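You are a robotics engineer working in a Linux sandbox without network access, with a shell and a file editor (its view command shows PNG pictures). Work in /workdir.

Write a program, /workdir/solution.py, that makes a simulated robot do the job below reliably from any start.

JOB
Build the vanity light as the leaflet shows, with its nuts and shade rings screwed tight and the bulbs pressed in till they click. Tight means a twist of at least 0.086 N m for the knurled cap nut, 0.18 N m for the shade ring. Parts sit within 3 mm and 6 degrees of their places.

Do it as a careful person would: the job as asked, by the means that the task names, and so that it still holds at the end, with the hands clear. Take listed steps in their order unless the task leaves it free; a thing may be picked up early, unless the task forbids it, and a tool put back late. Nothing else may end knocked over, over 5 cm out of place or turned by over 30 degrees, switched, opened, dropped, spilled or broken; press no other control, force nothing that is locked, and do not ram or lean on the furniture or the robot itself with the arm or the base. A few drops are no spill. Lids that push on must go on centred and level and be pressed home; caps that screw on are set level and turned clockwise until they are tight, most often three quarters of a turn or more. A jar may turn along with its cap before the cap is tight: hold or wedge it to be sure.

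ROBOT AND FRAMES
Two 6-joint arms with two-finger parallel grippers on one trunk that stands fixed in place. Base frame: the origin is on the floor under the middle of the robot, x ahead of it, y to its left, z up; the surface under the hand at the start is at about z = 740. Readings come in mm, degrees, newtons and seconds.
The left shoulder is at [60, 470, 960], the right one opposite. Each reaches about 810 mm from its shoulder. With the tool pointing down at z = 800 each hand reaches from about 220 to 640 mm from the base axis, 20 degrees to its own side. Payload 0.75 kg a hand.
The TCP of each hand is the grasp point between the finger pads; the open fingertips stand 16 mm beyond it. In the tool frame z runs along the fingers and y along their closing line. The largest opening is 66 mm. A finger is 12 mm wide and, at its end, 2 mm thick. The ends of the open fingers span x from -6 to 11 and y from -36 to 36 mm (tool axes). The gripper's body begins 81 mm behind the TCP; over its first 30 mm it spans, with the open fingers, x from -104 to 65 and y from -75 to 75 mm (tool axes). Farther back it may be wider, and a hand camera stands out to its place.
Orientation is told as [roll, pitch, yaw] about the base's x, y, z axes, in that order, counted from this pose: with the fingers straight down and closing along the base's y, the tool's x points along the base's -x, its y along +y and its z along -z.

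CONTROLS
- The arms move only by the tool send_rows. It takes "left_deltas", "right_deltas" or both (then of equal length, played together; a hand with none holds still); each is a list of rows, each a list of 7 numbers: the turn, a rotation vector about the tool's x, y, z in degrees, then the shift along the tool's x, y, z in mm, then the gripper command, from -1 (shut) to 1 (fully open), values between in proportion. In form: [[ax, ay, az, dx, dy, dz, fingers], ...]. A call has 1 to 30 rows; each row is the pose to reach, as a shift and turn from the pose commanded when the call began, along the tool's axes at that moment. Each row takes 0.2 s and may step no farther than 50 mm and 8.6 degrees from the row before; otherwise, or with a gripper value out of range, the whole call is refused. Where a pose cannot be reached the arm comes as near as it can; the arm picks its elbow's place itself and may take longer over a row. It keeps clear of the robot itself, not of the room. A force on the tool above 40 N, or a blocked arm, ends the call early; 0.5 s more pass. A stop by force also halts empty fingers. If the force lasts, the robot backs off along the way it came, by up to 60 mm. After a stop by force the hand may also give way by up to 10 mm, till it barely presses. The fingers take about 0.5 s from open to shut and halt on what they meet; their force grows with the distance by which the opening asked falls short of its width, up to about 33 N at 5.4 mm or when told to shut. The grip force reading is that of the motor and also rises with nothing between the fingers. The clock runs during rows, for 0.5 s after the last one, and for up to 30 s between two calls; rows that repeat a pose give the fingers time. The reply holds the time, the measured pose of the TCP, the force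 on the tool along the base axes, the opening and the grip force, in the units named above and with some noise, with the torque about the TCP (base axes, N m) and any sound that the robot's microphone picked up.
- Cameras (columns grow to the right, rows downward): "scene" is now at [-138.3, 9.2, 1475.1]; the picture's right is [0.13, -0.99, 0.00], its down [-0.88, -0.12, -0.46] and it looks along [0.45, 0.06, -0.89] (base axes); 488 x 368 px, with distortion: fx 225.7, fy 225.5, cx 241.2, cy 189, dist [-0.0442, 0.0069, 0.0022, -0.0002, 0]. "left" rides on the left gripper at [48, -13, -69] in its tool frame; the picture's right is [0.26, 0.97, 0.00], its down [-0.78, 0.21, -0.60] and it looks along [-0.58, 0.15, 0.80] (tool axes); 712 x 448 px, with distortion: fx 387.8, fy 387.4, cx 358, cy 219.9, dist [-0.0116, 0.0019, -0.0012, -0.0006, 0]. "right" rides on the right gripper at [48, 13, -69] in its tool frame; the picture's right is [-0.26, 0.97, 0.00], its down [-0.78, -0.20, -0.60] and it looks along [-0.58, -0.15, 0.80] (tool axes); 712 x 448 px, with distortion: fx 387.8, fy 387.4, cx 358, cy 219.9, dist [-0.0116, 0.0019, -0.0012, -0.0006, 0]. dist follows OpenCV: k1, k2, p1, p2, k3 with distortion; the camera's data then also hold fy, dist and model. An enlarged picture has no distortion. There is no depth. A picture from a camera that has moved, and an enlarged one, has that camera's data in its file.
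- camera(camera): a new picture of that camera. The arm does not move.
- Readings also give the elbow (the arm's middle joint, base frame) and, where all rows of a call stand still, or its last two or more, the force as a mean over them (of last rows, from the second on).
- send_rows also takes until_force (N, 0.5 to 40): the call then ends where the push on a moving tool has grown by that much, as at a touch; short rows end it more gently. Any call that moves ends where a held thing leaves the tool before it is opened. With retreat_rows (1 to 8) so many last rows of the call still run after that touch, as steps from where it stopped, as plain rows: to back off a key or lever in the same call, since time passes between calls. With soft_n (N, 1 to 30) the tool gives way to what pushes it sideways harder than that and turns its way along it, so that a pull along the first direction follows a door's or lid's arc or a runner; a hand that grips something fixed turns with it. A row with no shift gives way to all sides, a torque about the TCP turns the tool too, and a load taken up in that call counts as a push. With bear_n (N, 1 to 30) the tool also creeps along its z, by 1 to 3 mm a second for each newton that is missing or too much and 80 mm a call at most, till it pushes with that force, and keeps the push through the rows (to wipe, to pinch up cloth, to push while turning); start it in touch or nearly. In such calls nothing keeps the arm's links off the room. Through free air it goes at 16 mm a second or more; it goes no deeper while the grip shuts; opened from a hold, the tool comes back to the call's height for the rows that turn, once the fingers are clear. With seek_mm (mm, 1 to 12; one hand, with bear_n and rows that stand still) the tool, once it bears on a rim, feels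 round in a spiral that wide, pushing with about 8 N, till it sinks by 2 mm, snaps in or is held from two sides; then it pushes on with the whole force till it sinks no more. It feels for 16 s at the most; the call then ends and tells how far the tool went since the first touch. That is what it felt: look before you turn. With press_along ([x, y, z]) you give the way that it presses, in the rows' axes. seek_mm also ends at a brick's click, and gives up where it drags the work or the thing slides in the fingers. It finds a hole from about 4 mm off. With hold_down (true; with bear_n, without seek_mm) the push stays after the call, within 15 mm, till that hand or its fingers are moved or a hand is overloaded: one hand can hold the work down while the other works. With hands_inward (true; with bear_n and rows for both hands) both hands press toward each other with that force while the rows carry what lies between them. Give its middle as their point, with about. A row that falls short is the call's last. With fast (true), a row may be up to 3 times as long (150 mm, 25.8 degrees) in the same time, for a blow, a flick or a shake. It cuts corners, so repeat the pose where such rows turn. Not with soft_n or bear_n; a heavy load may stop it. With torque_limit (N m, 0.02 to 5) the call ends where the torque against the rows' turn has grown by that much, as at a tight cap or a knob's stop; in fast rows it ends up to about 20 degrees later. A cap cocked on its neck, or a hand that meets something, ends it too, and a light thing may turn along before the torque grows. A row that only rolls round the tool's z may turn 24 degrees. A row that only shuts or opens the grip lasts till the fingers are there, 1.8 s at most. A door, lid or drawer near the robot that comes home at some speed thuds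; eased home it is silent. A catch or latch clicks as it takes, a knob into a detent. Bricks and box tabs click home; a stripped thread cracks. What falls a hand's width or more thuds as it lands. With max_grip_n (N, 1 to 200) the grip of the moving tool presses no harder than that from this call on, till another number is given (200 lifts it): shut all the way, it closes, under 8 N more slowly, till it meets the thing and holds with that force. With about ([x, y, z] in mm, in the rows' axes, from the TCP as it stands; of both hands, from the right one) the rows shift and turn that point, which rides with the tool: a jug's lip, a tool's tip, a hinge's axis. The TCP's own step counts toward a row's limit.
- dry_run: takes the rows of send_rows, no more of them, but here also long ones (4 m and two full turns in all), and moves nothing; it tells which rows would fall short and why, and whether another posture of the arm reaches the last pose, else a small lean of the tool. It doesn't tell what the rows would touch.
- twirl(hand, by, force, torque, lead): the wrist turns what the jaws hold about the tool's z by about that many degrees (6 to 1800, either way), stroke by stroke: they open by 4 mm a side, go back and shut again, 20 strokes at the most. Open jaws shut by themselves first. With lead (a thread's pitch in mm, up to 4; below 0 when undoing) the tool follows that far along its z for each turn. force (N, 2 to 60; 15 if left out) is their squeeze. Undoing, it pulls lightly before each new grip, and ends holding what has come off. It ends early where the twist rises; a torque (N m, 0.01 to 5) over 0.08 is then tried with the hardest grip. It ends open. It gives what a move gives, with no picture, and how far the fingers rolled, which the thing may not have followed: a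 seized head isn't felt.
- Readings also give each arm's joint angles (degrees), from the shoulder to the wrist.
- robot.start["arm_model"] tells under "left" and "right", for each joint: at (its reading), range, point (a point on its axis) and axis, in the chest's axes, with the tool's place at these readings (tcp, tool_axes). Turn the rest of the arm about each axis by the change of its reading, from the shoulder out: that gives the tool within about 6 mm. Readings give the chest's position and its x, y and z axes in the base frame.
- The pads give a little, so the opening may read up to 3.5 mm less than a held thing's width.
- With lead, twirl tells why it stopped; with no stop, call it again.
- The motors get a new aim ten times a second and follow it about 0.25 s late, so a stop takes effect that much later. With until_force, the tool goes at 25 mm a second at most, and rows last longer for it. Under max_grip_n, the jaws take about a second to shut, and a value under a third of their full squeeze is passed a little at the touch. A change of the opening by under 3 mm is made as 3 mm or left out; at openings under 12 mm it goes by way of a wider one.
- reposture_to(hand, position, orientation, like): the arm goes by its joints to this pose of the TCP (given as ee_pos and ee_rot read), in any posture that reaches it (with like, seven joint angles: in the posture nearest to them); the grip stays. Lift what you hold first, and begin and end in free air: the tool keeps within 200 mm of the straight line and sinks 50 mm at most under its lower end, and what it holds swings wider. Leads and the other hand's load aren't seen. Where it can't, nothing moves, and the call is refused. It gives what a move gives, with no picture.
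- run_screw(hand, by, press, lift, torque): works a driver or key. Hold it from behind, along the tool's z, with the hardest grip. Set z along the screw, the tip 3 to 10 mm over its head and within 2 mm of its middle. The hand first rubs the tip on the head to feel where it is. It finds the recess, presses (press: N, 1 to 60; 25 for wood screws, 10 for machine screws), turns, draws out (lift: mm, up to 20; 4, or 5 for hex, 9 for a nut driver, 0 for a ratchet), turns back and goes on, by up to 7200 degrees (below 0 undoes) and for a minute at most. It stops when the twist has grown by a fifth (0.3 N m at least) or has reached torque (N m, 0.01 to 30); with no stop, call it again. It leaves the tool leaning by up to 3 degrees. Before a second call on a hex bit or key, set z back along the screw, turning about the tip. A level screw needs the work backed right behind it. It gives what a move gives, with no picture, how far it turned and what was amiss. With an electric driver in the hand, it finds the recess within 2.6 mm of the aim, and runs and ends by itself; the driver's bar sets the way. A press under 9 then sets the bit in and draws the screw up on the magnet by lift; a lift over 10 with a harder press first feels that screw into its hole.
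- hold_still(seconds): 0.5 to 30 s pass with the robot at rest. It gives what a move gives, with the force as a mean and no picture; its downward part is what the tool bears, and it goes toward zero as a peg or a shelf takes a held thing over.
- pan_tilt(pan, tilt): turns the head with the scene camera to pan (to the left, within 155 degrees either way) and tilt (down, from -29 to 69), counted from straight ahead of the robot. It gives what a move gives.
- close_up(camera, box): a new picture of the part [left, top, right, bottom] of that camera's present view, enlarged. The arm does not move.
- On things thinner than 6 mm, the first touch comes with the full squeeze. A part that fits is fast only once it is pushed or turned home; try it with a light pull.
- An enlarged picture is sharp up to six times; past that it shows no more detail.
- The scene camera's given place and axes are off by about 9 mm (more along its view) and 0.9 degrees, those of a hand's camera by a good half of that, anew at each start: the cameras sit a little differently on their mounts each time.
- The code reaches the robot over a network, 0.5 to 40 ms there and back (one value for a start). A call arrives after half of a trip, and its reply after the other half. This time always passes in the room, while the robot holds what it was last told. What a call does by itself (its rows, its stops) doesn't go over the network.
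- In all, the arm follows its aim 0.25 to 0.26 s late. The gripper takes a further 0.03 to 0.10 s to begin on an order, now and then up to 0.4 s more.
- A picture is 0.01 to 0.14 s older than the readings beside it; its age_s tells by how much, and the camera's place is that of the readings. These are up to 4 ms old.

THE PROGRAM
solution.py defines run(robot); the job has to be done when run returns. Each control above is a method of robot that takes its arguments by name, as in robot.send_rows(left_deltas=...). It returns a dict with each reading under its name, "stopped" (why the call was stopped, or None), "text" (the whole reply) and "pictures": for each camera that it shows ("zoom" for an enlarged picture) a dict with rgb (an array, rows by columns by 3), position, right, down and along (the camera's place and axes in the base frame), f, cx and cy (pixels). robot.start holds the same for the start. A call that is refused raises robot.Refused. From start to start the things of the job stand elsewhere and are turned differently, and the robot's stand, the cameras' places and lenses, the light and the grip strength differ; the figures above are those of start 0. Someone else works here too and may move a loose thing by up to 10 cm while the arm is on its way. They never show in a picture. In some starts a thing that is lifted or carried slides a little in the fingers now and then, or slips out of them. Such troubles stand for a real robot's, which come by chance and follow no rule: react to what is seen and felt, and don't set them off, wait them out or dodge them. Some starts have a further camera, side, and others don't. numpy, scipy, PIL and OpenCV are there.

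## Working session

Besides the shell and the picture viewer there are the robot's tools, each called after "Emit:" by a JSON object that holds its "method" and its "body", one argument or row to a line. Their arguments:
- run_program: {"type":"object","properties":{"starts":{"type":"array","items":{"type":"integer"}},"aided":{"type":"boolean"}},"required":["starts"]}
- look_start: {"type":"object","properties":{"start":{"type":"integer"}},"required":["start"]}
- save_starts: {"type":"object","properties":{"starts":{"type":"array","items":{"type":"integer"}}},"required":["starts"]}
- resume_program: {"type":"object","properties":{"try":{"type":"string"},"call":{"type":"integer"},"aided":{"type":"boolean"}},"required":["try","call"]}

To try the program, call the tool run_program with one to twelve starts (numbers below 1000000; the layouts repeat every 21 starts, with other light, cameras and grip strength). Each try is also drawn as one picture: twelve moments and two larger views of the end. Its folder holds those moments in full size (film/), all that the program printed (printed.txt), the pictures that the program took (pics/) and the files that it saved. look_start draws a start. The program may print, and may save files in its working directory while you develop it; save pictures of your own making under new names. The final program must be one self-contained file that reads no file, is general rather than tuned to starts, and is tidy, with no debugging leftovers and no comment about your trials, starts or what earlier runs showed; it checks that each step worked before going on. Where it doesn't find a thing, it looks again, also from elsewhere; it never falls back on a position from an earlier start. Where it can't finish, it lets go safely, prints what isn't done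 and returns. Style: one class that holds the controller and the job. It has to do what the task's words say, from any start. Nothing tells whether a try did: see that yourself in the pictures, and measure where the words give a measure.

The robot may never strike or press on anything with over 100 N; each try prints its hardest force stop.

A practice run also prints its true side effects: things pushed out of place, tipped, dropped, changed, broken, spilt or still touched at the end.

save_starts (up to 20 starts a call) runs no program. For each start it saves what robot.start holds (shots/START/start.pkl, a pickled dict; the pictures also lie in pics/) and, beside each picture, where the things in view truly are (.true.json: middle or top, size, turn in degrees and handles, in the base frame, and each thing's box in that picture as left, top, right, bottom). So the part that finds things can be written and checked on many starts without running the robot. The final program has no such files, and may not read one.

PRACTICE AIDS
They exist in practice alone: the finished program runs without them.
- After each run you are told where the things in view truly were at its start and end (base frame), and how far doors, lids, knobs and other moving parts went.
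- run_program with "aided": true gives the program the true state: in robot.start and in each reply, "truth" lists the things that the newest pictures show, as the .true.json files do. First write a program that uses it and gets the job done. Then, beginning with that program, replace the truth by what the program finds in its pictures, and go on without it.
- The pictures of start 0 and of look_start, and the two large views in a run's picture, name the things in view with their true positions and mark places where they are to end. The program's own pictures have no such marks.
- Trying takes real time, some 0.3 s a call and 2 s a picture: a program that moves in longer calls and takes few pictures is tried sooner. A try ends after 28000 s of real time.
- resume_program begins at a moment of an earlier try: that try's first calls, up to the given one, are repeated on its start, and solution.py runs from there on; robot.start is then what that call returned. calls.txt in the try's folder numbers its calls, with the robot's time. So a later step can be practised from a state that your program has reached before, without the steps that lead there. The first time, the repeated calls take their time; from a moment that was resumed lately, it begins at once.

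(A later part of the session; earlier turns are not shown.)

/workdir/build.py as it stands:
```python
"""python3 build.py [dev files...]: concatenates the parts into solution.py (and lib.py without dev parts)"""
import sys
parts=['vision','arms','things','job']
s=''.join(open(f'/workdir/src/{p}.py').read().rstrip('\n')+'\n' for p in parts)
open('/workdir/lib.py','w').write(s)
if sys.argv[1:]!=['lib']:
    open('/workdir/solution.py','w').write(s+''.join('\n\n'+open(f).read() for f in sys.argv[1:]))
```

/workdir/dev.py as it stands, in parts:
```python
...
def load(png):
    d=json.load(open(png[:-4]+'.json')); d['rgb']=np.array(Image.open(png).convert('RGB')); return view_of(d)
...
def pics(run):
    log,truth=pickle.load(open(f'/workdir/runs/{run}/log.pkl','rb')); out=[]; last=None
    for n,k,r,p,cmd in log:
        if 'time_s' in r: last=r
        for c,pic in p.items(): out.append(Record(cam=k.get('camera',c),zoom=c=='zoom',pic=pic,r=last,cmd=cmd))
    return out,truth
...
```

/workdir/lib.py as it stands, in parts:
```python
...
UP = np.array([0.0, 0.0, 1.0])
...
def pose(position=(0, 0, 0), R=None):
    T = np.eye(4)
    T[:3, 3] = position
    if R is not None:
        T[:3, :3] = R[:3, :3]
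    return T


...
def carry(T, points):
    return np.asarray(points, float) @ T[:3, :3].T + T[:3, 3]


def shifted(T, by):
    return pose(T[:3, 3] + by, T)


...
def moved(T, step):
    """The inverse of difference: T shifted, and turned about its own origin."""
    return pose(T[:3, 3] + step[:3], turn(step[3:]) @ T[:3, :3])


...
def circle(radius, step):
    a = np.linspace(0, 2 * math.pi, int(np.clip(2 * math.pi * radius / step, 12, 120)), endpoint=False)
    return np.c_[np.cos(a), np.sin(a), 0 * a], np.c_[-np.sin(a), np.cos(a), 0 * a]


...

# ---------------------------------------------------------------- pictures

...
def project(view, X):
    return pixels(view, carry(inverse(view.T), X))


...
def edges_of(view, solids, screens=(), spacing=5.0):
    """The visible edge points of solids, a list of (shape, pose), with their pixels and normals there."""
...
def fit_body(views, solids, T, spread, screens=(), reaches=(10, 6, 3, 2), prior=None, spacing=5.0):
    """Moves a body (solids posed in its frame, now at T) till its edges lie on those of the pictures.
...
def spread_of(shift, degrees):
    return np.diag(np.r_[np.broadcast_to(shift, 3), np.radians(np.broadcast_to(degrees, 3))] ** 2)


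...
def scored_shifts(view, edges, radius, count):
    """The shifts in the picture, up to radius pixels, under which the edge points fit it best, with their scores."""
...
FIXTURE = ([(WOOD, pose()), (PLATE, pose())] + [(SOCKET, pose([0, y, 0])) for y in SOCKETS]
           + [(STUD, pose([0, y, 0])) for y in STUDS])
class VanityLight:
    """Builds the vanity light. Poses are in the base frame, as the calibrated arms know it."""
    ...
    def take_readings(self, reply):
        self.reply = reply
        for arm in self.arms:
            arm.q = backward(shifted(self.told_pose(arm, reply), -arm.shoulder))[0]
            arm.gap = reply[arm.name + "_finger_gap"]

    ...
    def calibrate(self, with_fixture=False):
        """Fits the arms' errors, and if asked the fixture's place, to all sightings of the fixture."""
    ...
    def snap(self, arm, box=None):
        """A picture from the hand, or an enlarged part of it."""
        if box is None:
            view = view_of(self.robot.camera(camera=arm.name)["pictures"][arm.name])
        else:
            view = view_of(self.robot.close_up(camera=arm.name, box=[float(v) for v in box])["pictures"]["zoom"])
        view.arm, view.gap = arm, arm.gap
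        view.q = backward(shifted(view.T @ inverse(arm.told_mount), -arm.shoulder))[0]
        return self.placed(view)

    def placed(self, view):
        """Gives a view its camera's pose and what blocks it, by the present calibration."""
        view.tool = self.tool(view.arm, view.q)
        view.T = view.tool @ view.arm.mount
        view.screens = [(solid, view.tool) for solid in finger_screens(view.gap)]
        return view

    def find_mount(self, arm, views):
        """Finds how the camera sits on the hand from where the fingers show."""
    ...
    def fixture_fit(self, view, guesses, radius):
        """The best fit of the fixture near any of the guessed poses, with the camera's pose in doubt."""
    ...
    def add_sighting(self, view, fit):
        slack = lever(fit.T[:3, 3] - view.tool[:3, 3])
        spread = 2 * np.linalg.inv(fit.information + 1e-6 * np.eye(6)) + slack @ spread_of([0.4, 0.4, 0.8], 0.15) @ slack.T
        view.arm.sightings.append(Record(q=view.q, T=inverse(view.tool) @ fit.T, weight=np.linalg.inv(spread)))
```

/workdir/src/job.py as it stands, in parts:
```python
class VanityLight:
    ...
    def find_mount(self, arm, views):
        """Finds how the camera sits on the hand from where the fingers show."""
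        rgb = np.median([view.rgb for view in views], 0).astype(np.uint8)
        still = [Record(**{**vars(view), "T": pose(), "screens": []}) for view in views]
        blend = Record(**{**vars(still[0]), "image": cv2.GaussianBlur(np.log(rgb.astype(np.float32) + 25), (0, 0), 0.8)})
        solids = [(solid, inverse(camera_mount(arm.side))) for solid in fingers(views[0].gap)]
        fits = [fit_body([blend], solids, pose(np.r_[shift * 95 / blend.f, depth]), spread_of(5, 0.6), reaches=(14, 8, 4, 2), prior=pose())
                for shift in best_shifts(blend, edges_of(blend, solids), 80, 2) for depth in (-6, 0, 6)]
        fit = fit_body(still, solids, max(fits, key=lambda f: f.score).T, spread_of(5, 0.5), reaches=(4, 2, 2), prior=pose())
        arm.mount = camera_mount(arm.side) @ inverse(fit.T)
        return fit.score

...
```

View /workdir/m1.png

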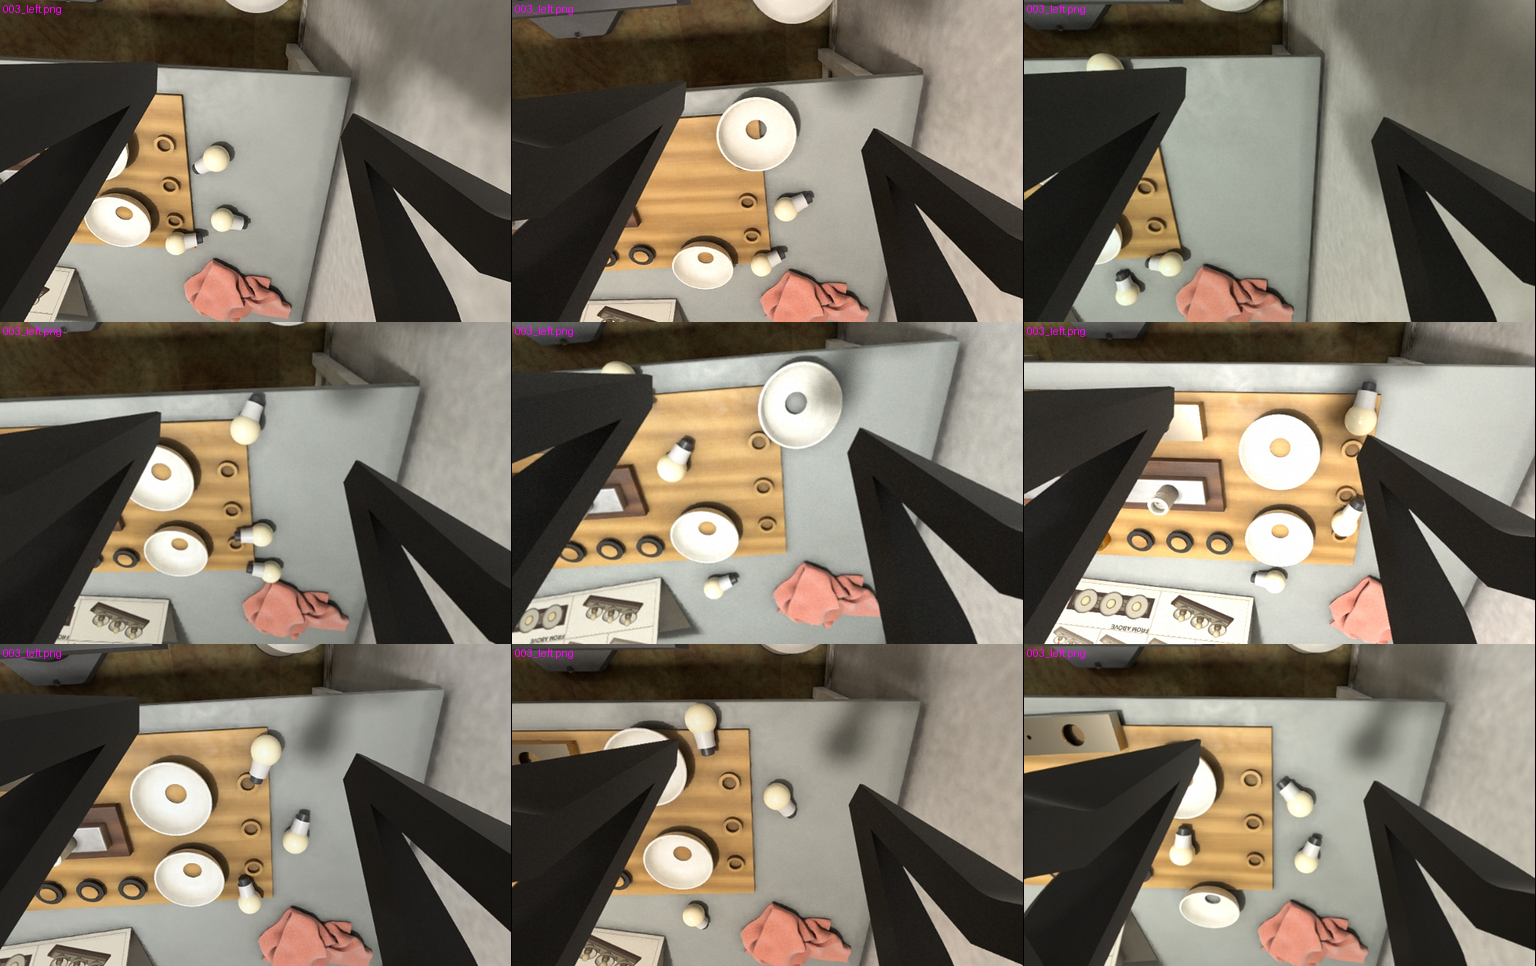

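```bash
cd /workdir; cat > rp.py <<'EOF'
"""dev: replay of logged runs with lib.py"""
import pickle,json,glob,os,sys,time
from lib import *
from PIL import Image
np.set_printoptions(precision=2,suppress=True,linewidth=200)
D6=np.array([1,1,1,57.3,57.3,57.3])
def rgb(run,n,c): return np.array(Image.open(f'/workdir/runs/{run}/pics/{n:03d}_{c}.png').convert('RGB'))
def fill(run,n,r): return {**r,'pictures':{c:{**p,'rgb':rgb(run,n,c)} for c,p in r['pictures'].items()}}
class Replay:
    class Refused(Exception): pass
    def __init__(self,run):
        self.run=run; s,self.log=pickle.load(open(f'/workdir/runs/{run}/log.pkl','rb')); self.start=fill(run,0,s); self.n=0
    def __getattr__(self,name):
        def call(**k):
            n,kk,r,st=self.log[self.n]; self.n+=1
            assert n==name,(self.n,n,name)
            return fill(self.run,self.n,r)
        return call
def views(run):
    """job and all views of a run, by call number"""
    R=Replay(run); job=VanityLight(R); V={}
    for i,(n,k,r,st) in enumerate(R.log):
        if 'time_s' in r: job.take_readings(r)
        if n in('camera','close_up') and k['camera'] in('left','right'):
            R.n=i; arm=job.arms[k['camera']=='right']; V[i+1]=job.snap(arm,k.get('box')); V[i+1].zoom=n=='close_up'; V[i+1].n=i+1
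    T={}
    for r in [R.start]+[l[2] for l in R.log]:
        for t in r.get('truth',[]): T[(t['name'],tuple(np.round(np.array(t['centre'])/4)))]=t
    return job,V,list(T.values())
def fixture_of(truth):
    g=np.mean([t['centre'] for t in truth if 'gasket' in t['name']],0); return pose([g[0]-130,g[1]-125,749])
def draw(view,solids,screens=(),scale=1,col=(0,255,0),img=None,spacing=4):
    if img is None: img=cv2.resize(view.rgb,None,fx=scale,fy=scale,interpolation=cv2.INTER_CUBIC)
    if solids:
        e=edges_of(view,solids,list(screens)+getattr(view,'screens',[]),spacing)
        for u in e.uv:
            p=np.round((u+0.5)*scale-0.5).astype(int); cv2.circle(img,tuple(map(int,p)),1 if scale>1.5 else 0,col,-1)
    return img
def crop(view,img,X,size,scale=1):
    u=((project(view,np.array(X,float))+.5)*scale).astype(int); p=np.pad(img,((size,size),(size,size),(0,0))); u=np.clip(u,0,np.array(img.shape[1::-1]))
    return p[u[1]+size//2:u[1]+size//2+size,u[0]+size//2:u[0]+size//2+size]
def save(img,name='/workdir/m1.png'): Image.fromarray(img).save(name)
def grid(imgs,cols):
    h=max(i.shape[0] for i in imgs);w=max(i.shape[1] for i in imgs);rows=(len(imgs)+cols-1)//cols
    M=np.zeros((rows*h,cols*w,3),np.uint8)
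    for k,i in enumerate(imgs): M[k//cols*h:k//cols*h+i.shape[0],k%cols*w:k%cols*w+i.shape[1]]=i
    return M
EOF
cat > an12.py <<'EOF'
from rp import *
out={}
for run in sorted(glob.glob('runs/008_*'))+['runs/007_start0']:
    run=run[5:]; job,V,truth=views(run); job.fixture=fixture_of(truth); t=time.time(); msg=''
    for a in job.arms:
        base=[v for v in V.values() if v.arm is a and not v.zoom and v.gap>65]
        msg+=' mount %.2f'%job.find_mount(a,base[:4])
        for v in base:
            job.placed(v); f=job.fixture_fit(v,[moved(job.fixture,[0,0,0,0,0,y]) for y in (-.05,0,.05)],60)
            if f: msg+=' (%.2f,%d)'%(f.score,f.count)
            if f and f.score>.5 and f.count>100: job.add_sighting(v,f); job.calibrate()
    print(run,msg,round(time.time()-t,1))
    for v in V.values(): job.placed(v); v.__dict__.pop('maps',None); v.__dict__.pop('image')
    job.robot=None; job.reply=None
    pickle.dump((job,V,truth),open(f'/tmp/{run}.pkl','wb'))
EOF
python3 an12.py
```

```text
Traceback (most recent call last):
  File "/workdir/an12.py", line 4, in <module>
    run=run[5:]; job,V,truth=views(run); job.fixture=fixture_of(truth); t=time.time(); msg=''
                             ~~~~~^^^^^
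  File "/workdir/rp.py", line 25, in views
    R.n=i; arm=job.arms[k['camera']=='right']; V[i+1]=job.snap(arm,k.get('box')); V[i+1].zoom=n=='close_up'; V[i+1].n=i+1
                                                      ~~~~~~~~^^^^^^^^^^^^^^^^^^
  File "/workdir/lib.py", line 606, in snap
    view = view_of(self.robot.camera(camera=arm.name)["pictures"][arm.name])
                   ~~~~~~~~~~~~~~~~~^^^^^^^^^^^^^^^^^
  File "/workdir/rp.py", line 17, in call
    return fill(self.run,self.n,r)
  File "/workdir/rp.py", line 8, in fill
    def fill(run,n,r): return {**r,'pictures':{c:{**p,'rgb':rgb(run,n,c)} for c,p in r['pictures'].items()}}
                                                            ~~~^^^^^^^^^
  File "/workdir/rp.py", line 7, in rgb
    def rgb(run,n,c): return np.array(Image.open(f'/workdir/runs/{run}/pics/{n:03d}_{c}.png').convert('RGB'))
                                      ~~~~~~~~~~^^^^^^^^^^^^^^^^^^^^^^^^^^^^^^^^^^^^^^^^^^^^^
FileNotFoundError: [Errno 2] No such file or directory: '/workdir/runs/008_start10/pics/012_left.png'
```

```bash
cd /workdir; ls runs/008_start10/pics/*.png | xargs -n1 basename | tr '\n' ' '; head -14 runs/008_start10/calls.txt | tr '\n' ';'; ls runs/007_start0/pics/*.png | xargs -n1 basename | tail -8;  tail -3 runs/007_start0/calls.txt
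```

```text
000_left.png 000_right.png 000_scene.png 000_side.png 003_left.png 004_zoom.png 005_zoom.png 006_zoom.png 007_right.png 008_zoom.png 009_zoom.png 010_zoom.png 013_left.png 014_zoom.png 015_zoom.png 016_zoom.png 017_right.png 018_zoom.png 019_zoom.png 020_zoom.png 022_left.png 023_zoom.png 024_zoom.png 025_zoom.png 026_right.png 027_zoom.png 028_zoom.png 029_zoom.png 1 2.5 s reposture_to;2 3.5 s reposture_to;3 3.5 s camera;4 3.6 s close_up;5 3.6 s close_up;6 3.6 s close_up;7 3.7 s camera;8 3.7 s close_up;9 3.7 s close_up;10 3.7 s close_up;11 5.4 s send_rows;12 5.4 s camera;13 5.4 s close_up;14 5.4 s close_up;078_left.png
081_left.png
084_left.png
089_left.png
093_left.png
095_left.png
097_left.png
099_left.png
89 45.7 s camera
90 46.6 s send_rows
91 46.6 s camera
```

```bash
cd /workdir; python3 - <<'EOF'
s=open('rp.py').read()
s=s.replace("""def rgb(run,n,c): return np.array(Image.open(f'/workdir/runs/{run}/pics/{n:03d}_{c}.png').convert('RGB'))
def fill(run,n,r): return {**r,'pictures':{c:{**p,'rgb':rgb(run,n,c)} for c,p in r['pictures'].items()}}""","""def fill(r): return {**r,'pictures':{c:{**p,'rgb':np.array(Image.open(p['file']).convert('RGB'))} for c,p in r['pictures'].items()}}""")
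s=s.replace("""self.start=fill(run,0,s); self.n=0""","""self.n=0
        files=sorted(glob.glob(f'/workdir/runs/{run}/pics/*.png'),key=lambda f:int(os.path.basename(f).split('_')[0]))
        for c,p in s['pictures'].items(): p['file']=[f for f in files if f.endswith(f'_{c}.png')][0]
        files=[f for f in files if f not in [p['file'] for p in s['pictures'].values()]]
        self.start=fill(s)
        for l in self.log:
            for c,p in l[2]['pictures'].items():
                while not files[0].endswith(f'_{c}.png'): files.pop(0)
                p['file']=files.pop(0)""").replace("fill(self.run,self.n,r)","fill(r)")
open('rp.py','w').write(s)
EOF
python3 an12.py
```

```text
008_start10  mount 0.50 (0.79,265) (0.84,271) mount 0.80 (0.74,109) 0.6
008_start11  mount 0.81 (0.77,113) (0.82,329) (0.85,232) mount 0.82 0.6
008_start12  mount 0.85 (0.80,107) (0.85,320) mount 0.80 (0.84,219) (0.77,100) 0.6
008_start13  mount 0.47 (0.84,205) (0.85,317) mount 0.78 (0.79,117) 0.6
008_start17  mount 0.88 (0.82,135) (0.83,313) mount 0.79 (0.78,155) 0.5
008_start19  mount 0.88 (0.81,118) (0.79,307) mount 0.78 (0.76,120) 0.6
008_start3  mount 0.80 (0.80,106) (0.84,311) mount 0.76 (0.82,253) (0.77,138) 0.6
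008_start4  mount 0.80 (0.75,107) (0.82,327) mount 0.76 (0.79,216) (0.73,97) 0.6
008_start5  mount 0.83 (0.83,201) mount 0.78 (0.84,281) (0.79,159) 0.5
008_start6  mount 0.87 (0.81,175) (0.84,323) mount 0.77 (0.71,130) 0.5
008_start7  mount 0.81 (0.83,232) mount 0.80 (0.85,283) (0.81,160) 0.5
008_start9  mount 0.85 (0.79,196) (0.82,307) mount 0.73 (0.76,160) 0.5
007_start0  mount 0.82 (0.77,306) (0.65,235) (0.60,272) (0.58,312) (0.58,318) (0.59,442) (0.58,467) (0.58,465) (0.70,444) (0.70,500) (0.69,504) (0.61,245) (0.57,333) (0.56,333) (0.63,310) (0.59,356) (0.61,352) mount 0.78 (0.72,53) (0.81,253) 3.0
```

```bash
cd /workdir; python3 - <<'EOF'
s=open('src/job.py').read()
a=s.index("        fits = [fit_body([blend]"); b=s.index("        fit = fit_body(still")
s=s[:a]+'''        starts = [(score, pose(np.r_[shift * (100 + depth) / blend.f, depth])) for depth in range(-16, 17, 4)
                  for score, shift in scored_shifts(blend, edges_of(blend, [(s, shifted(T, UP * depth)) for s, T in solids]), 90, 2)]
        fits = [fit_body([blend], solids, T, spread_of(6, 0.6), reaches=(14, 8, 4, 2), prior=pose())
                for _, T in sorted(starts, key=lambda start: -start[0])[:8]]
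'''+s[b:]
open('src/job.py','w').write(s)
EOF
python3 build.py lib; python3 an12.py | cut -c1-110; cat > an13.py <<'EOF'
from rp import *
def get(run):
    job,V,truth=pickle.load(open(f'/tmp/{run}.pkl','rb'))
    for v in V.values(): v.image=cv2.GaussianBlur(np.log(v.rgb.astype(np.float32)+25),(0,0),0.8)
    return job,V,truth
if __name__=='__main__':
    job,V,truth=get('007_start0'); ims=[]
    print(list(V),[t for t in truth if 'bulb' in t['name']][0])
    for n,y in ((45,140),(55,0),(64,70),(71,140)):
        v=V[n]; f=fit_body([v],FIXTURE,job.fixture,spread_of(4,1),reaches=(8,6,3,2)); X=carry(f.T,[0,y,70 if y!=70 else 40])
        ims.append(crop(v,draw(v,[(s,f.T@P) for s,P in FIXTURE],scale=2,spacing=8),X,500,2))
    for n in (40,42):
        if n in V: ims.append(cv2.resize(V[n].rgb[:250,230:480],None,fx=2,fy=2,interpolation=cv2.INTER_CUBIC))
    save(grid(ims,3))
EOF
rm -f m1.png; python3 an13.py
```

```text
008_start10  mount 0.79 (0.79,265) (0.84,272) mount 0.80 (0.74,109) 0.7
008_start11  mount 0.81 (0.77,113) (0.82,329) (0.85,232) mount 0.82 0.7
008_start12  mount 0.85 (0.80,107) (0.85,320) mount 0.80 (0.84,219) (0.77,100) 0.8
008_start13  mount 0.81 (0.84,234) (0.85,317) mount 0.78 (0.79,117) 0.7
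008_start17  mount 0.88 (0.82,135) (0.83,313) mount 0.79 (0.78,155) 0.7
008_start19  mount 0.88 (0.81,118) (0.79,307) mount 0.78 (0.76,120) 0.7
008_start3  mount 0.80 (0.80,107) (0.84,311) mount 0.76 (0.82,253) (0.78,138) 0.7
008_start4  mount 0.80 (0.75,107) (0.82,327) mount 0.76 (0.79,216) (0.73,97) 0.7
008_start5  mount 0.83 (0.83,201) mount 0.78 (0.84,281) (0.79,159) 0.6
008_start6  mount 0.87 (0.81,175) (0.84,323) mount 0.77 (0.71,130) 0.7
008_start7  mount 0.81 (0.83,232) mount 0.80 (0.85,283) (0.81,160) 0.6
008_start9  mount 0.85 (0.79,196) (0.82,307) mount 0.73 (0.76,160) 0.6
007_start0  mount 0.82 (0.77,306) (0.65,235) (0.60,272) (0.58,312) (0.58,318) (0.59,443) (0.58,467) (0.58,465)
[3, 4, 5, 6, 7, 8, 9, 10, 12, 13, 14, 15, 16, 17, 18, 19, 21, 22, 23, 24, 25, 26, 27, 28, 30, 31, 32, 33, 34, 35, 36, 37, 39, 41, 43, 45, 50, 53, 55, 59, 62, 64, 66, 69, 71, 72, 75, 77, 82, 85, 87, 89, 91] {'name': 'push-in bulb', 'centre': [528.0, 709.0, 759.0], 'size': [45.0, 45.0, 74.0], 'yaw': 59.0, 'tilt': 76, 'foot_top_z': [728.0, 790.0]}
```

```bash
cd /workdir; sed -i 's/for n in (40,42)/for n in (39,41)/' an13.py; rm -f m1.png; python3 an13.py >/dev/null; ls m1.png
```

```text
m1.png
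```

View /workdir/m1.png

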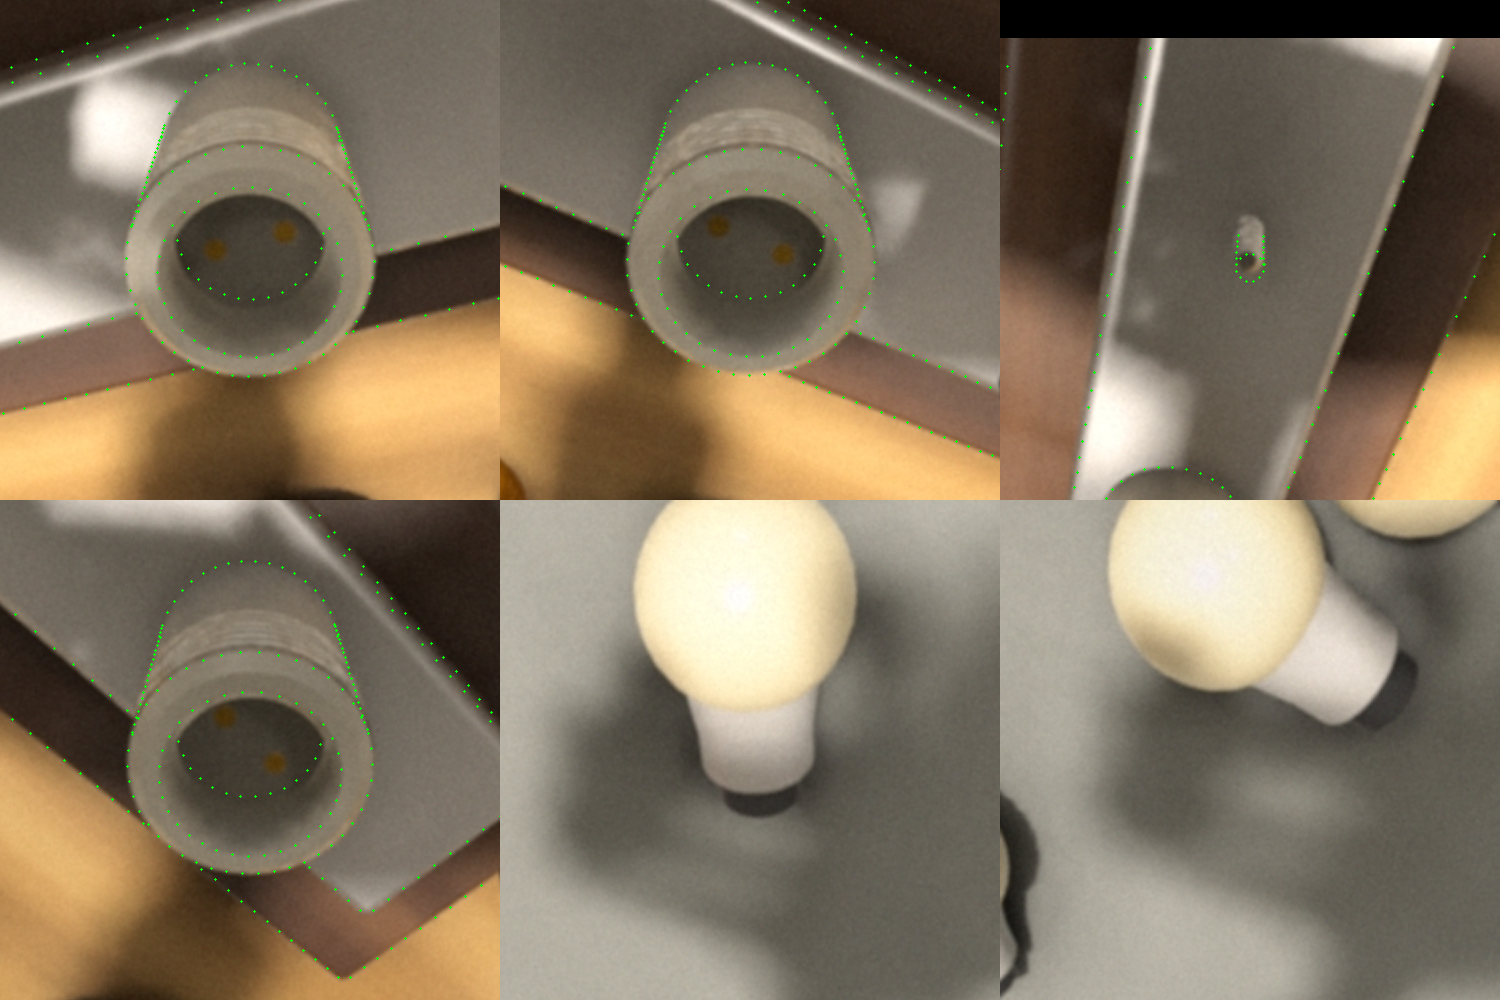

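```bash
cd /workdir && ls && wc -l src/*.py
```

```text
G.pkl
__pycache__
an1.py
an10.py
an11.py
an12.py
an13.py
an2.py
an3.py
an4.py
an5.py
an6.py
an7.py
an8.py
an9.py
build.py
dev.py
exp1.py
exp2.py
exp3.py
fingers.pkl
fric.pkl
harness.py
kin.py
lib.py
m1.png
m2.png
m3.png
models.py
mont.py
pics
poses.pkl
poses2.pkl
rp.py
runs
shots
solution.py
src
start0
truths.py
   81 src/arms.py
  200 src/job.py
   13 src/things.py
  357 src/vision.py
  651 total
```

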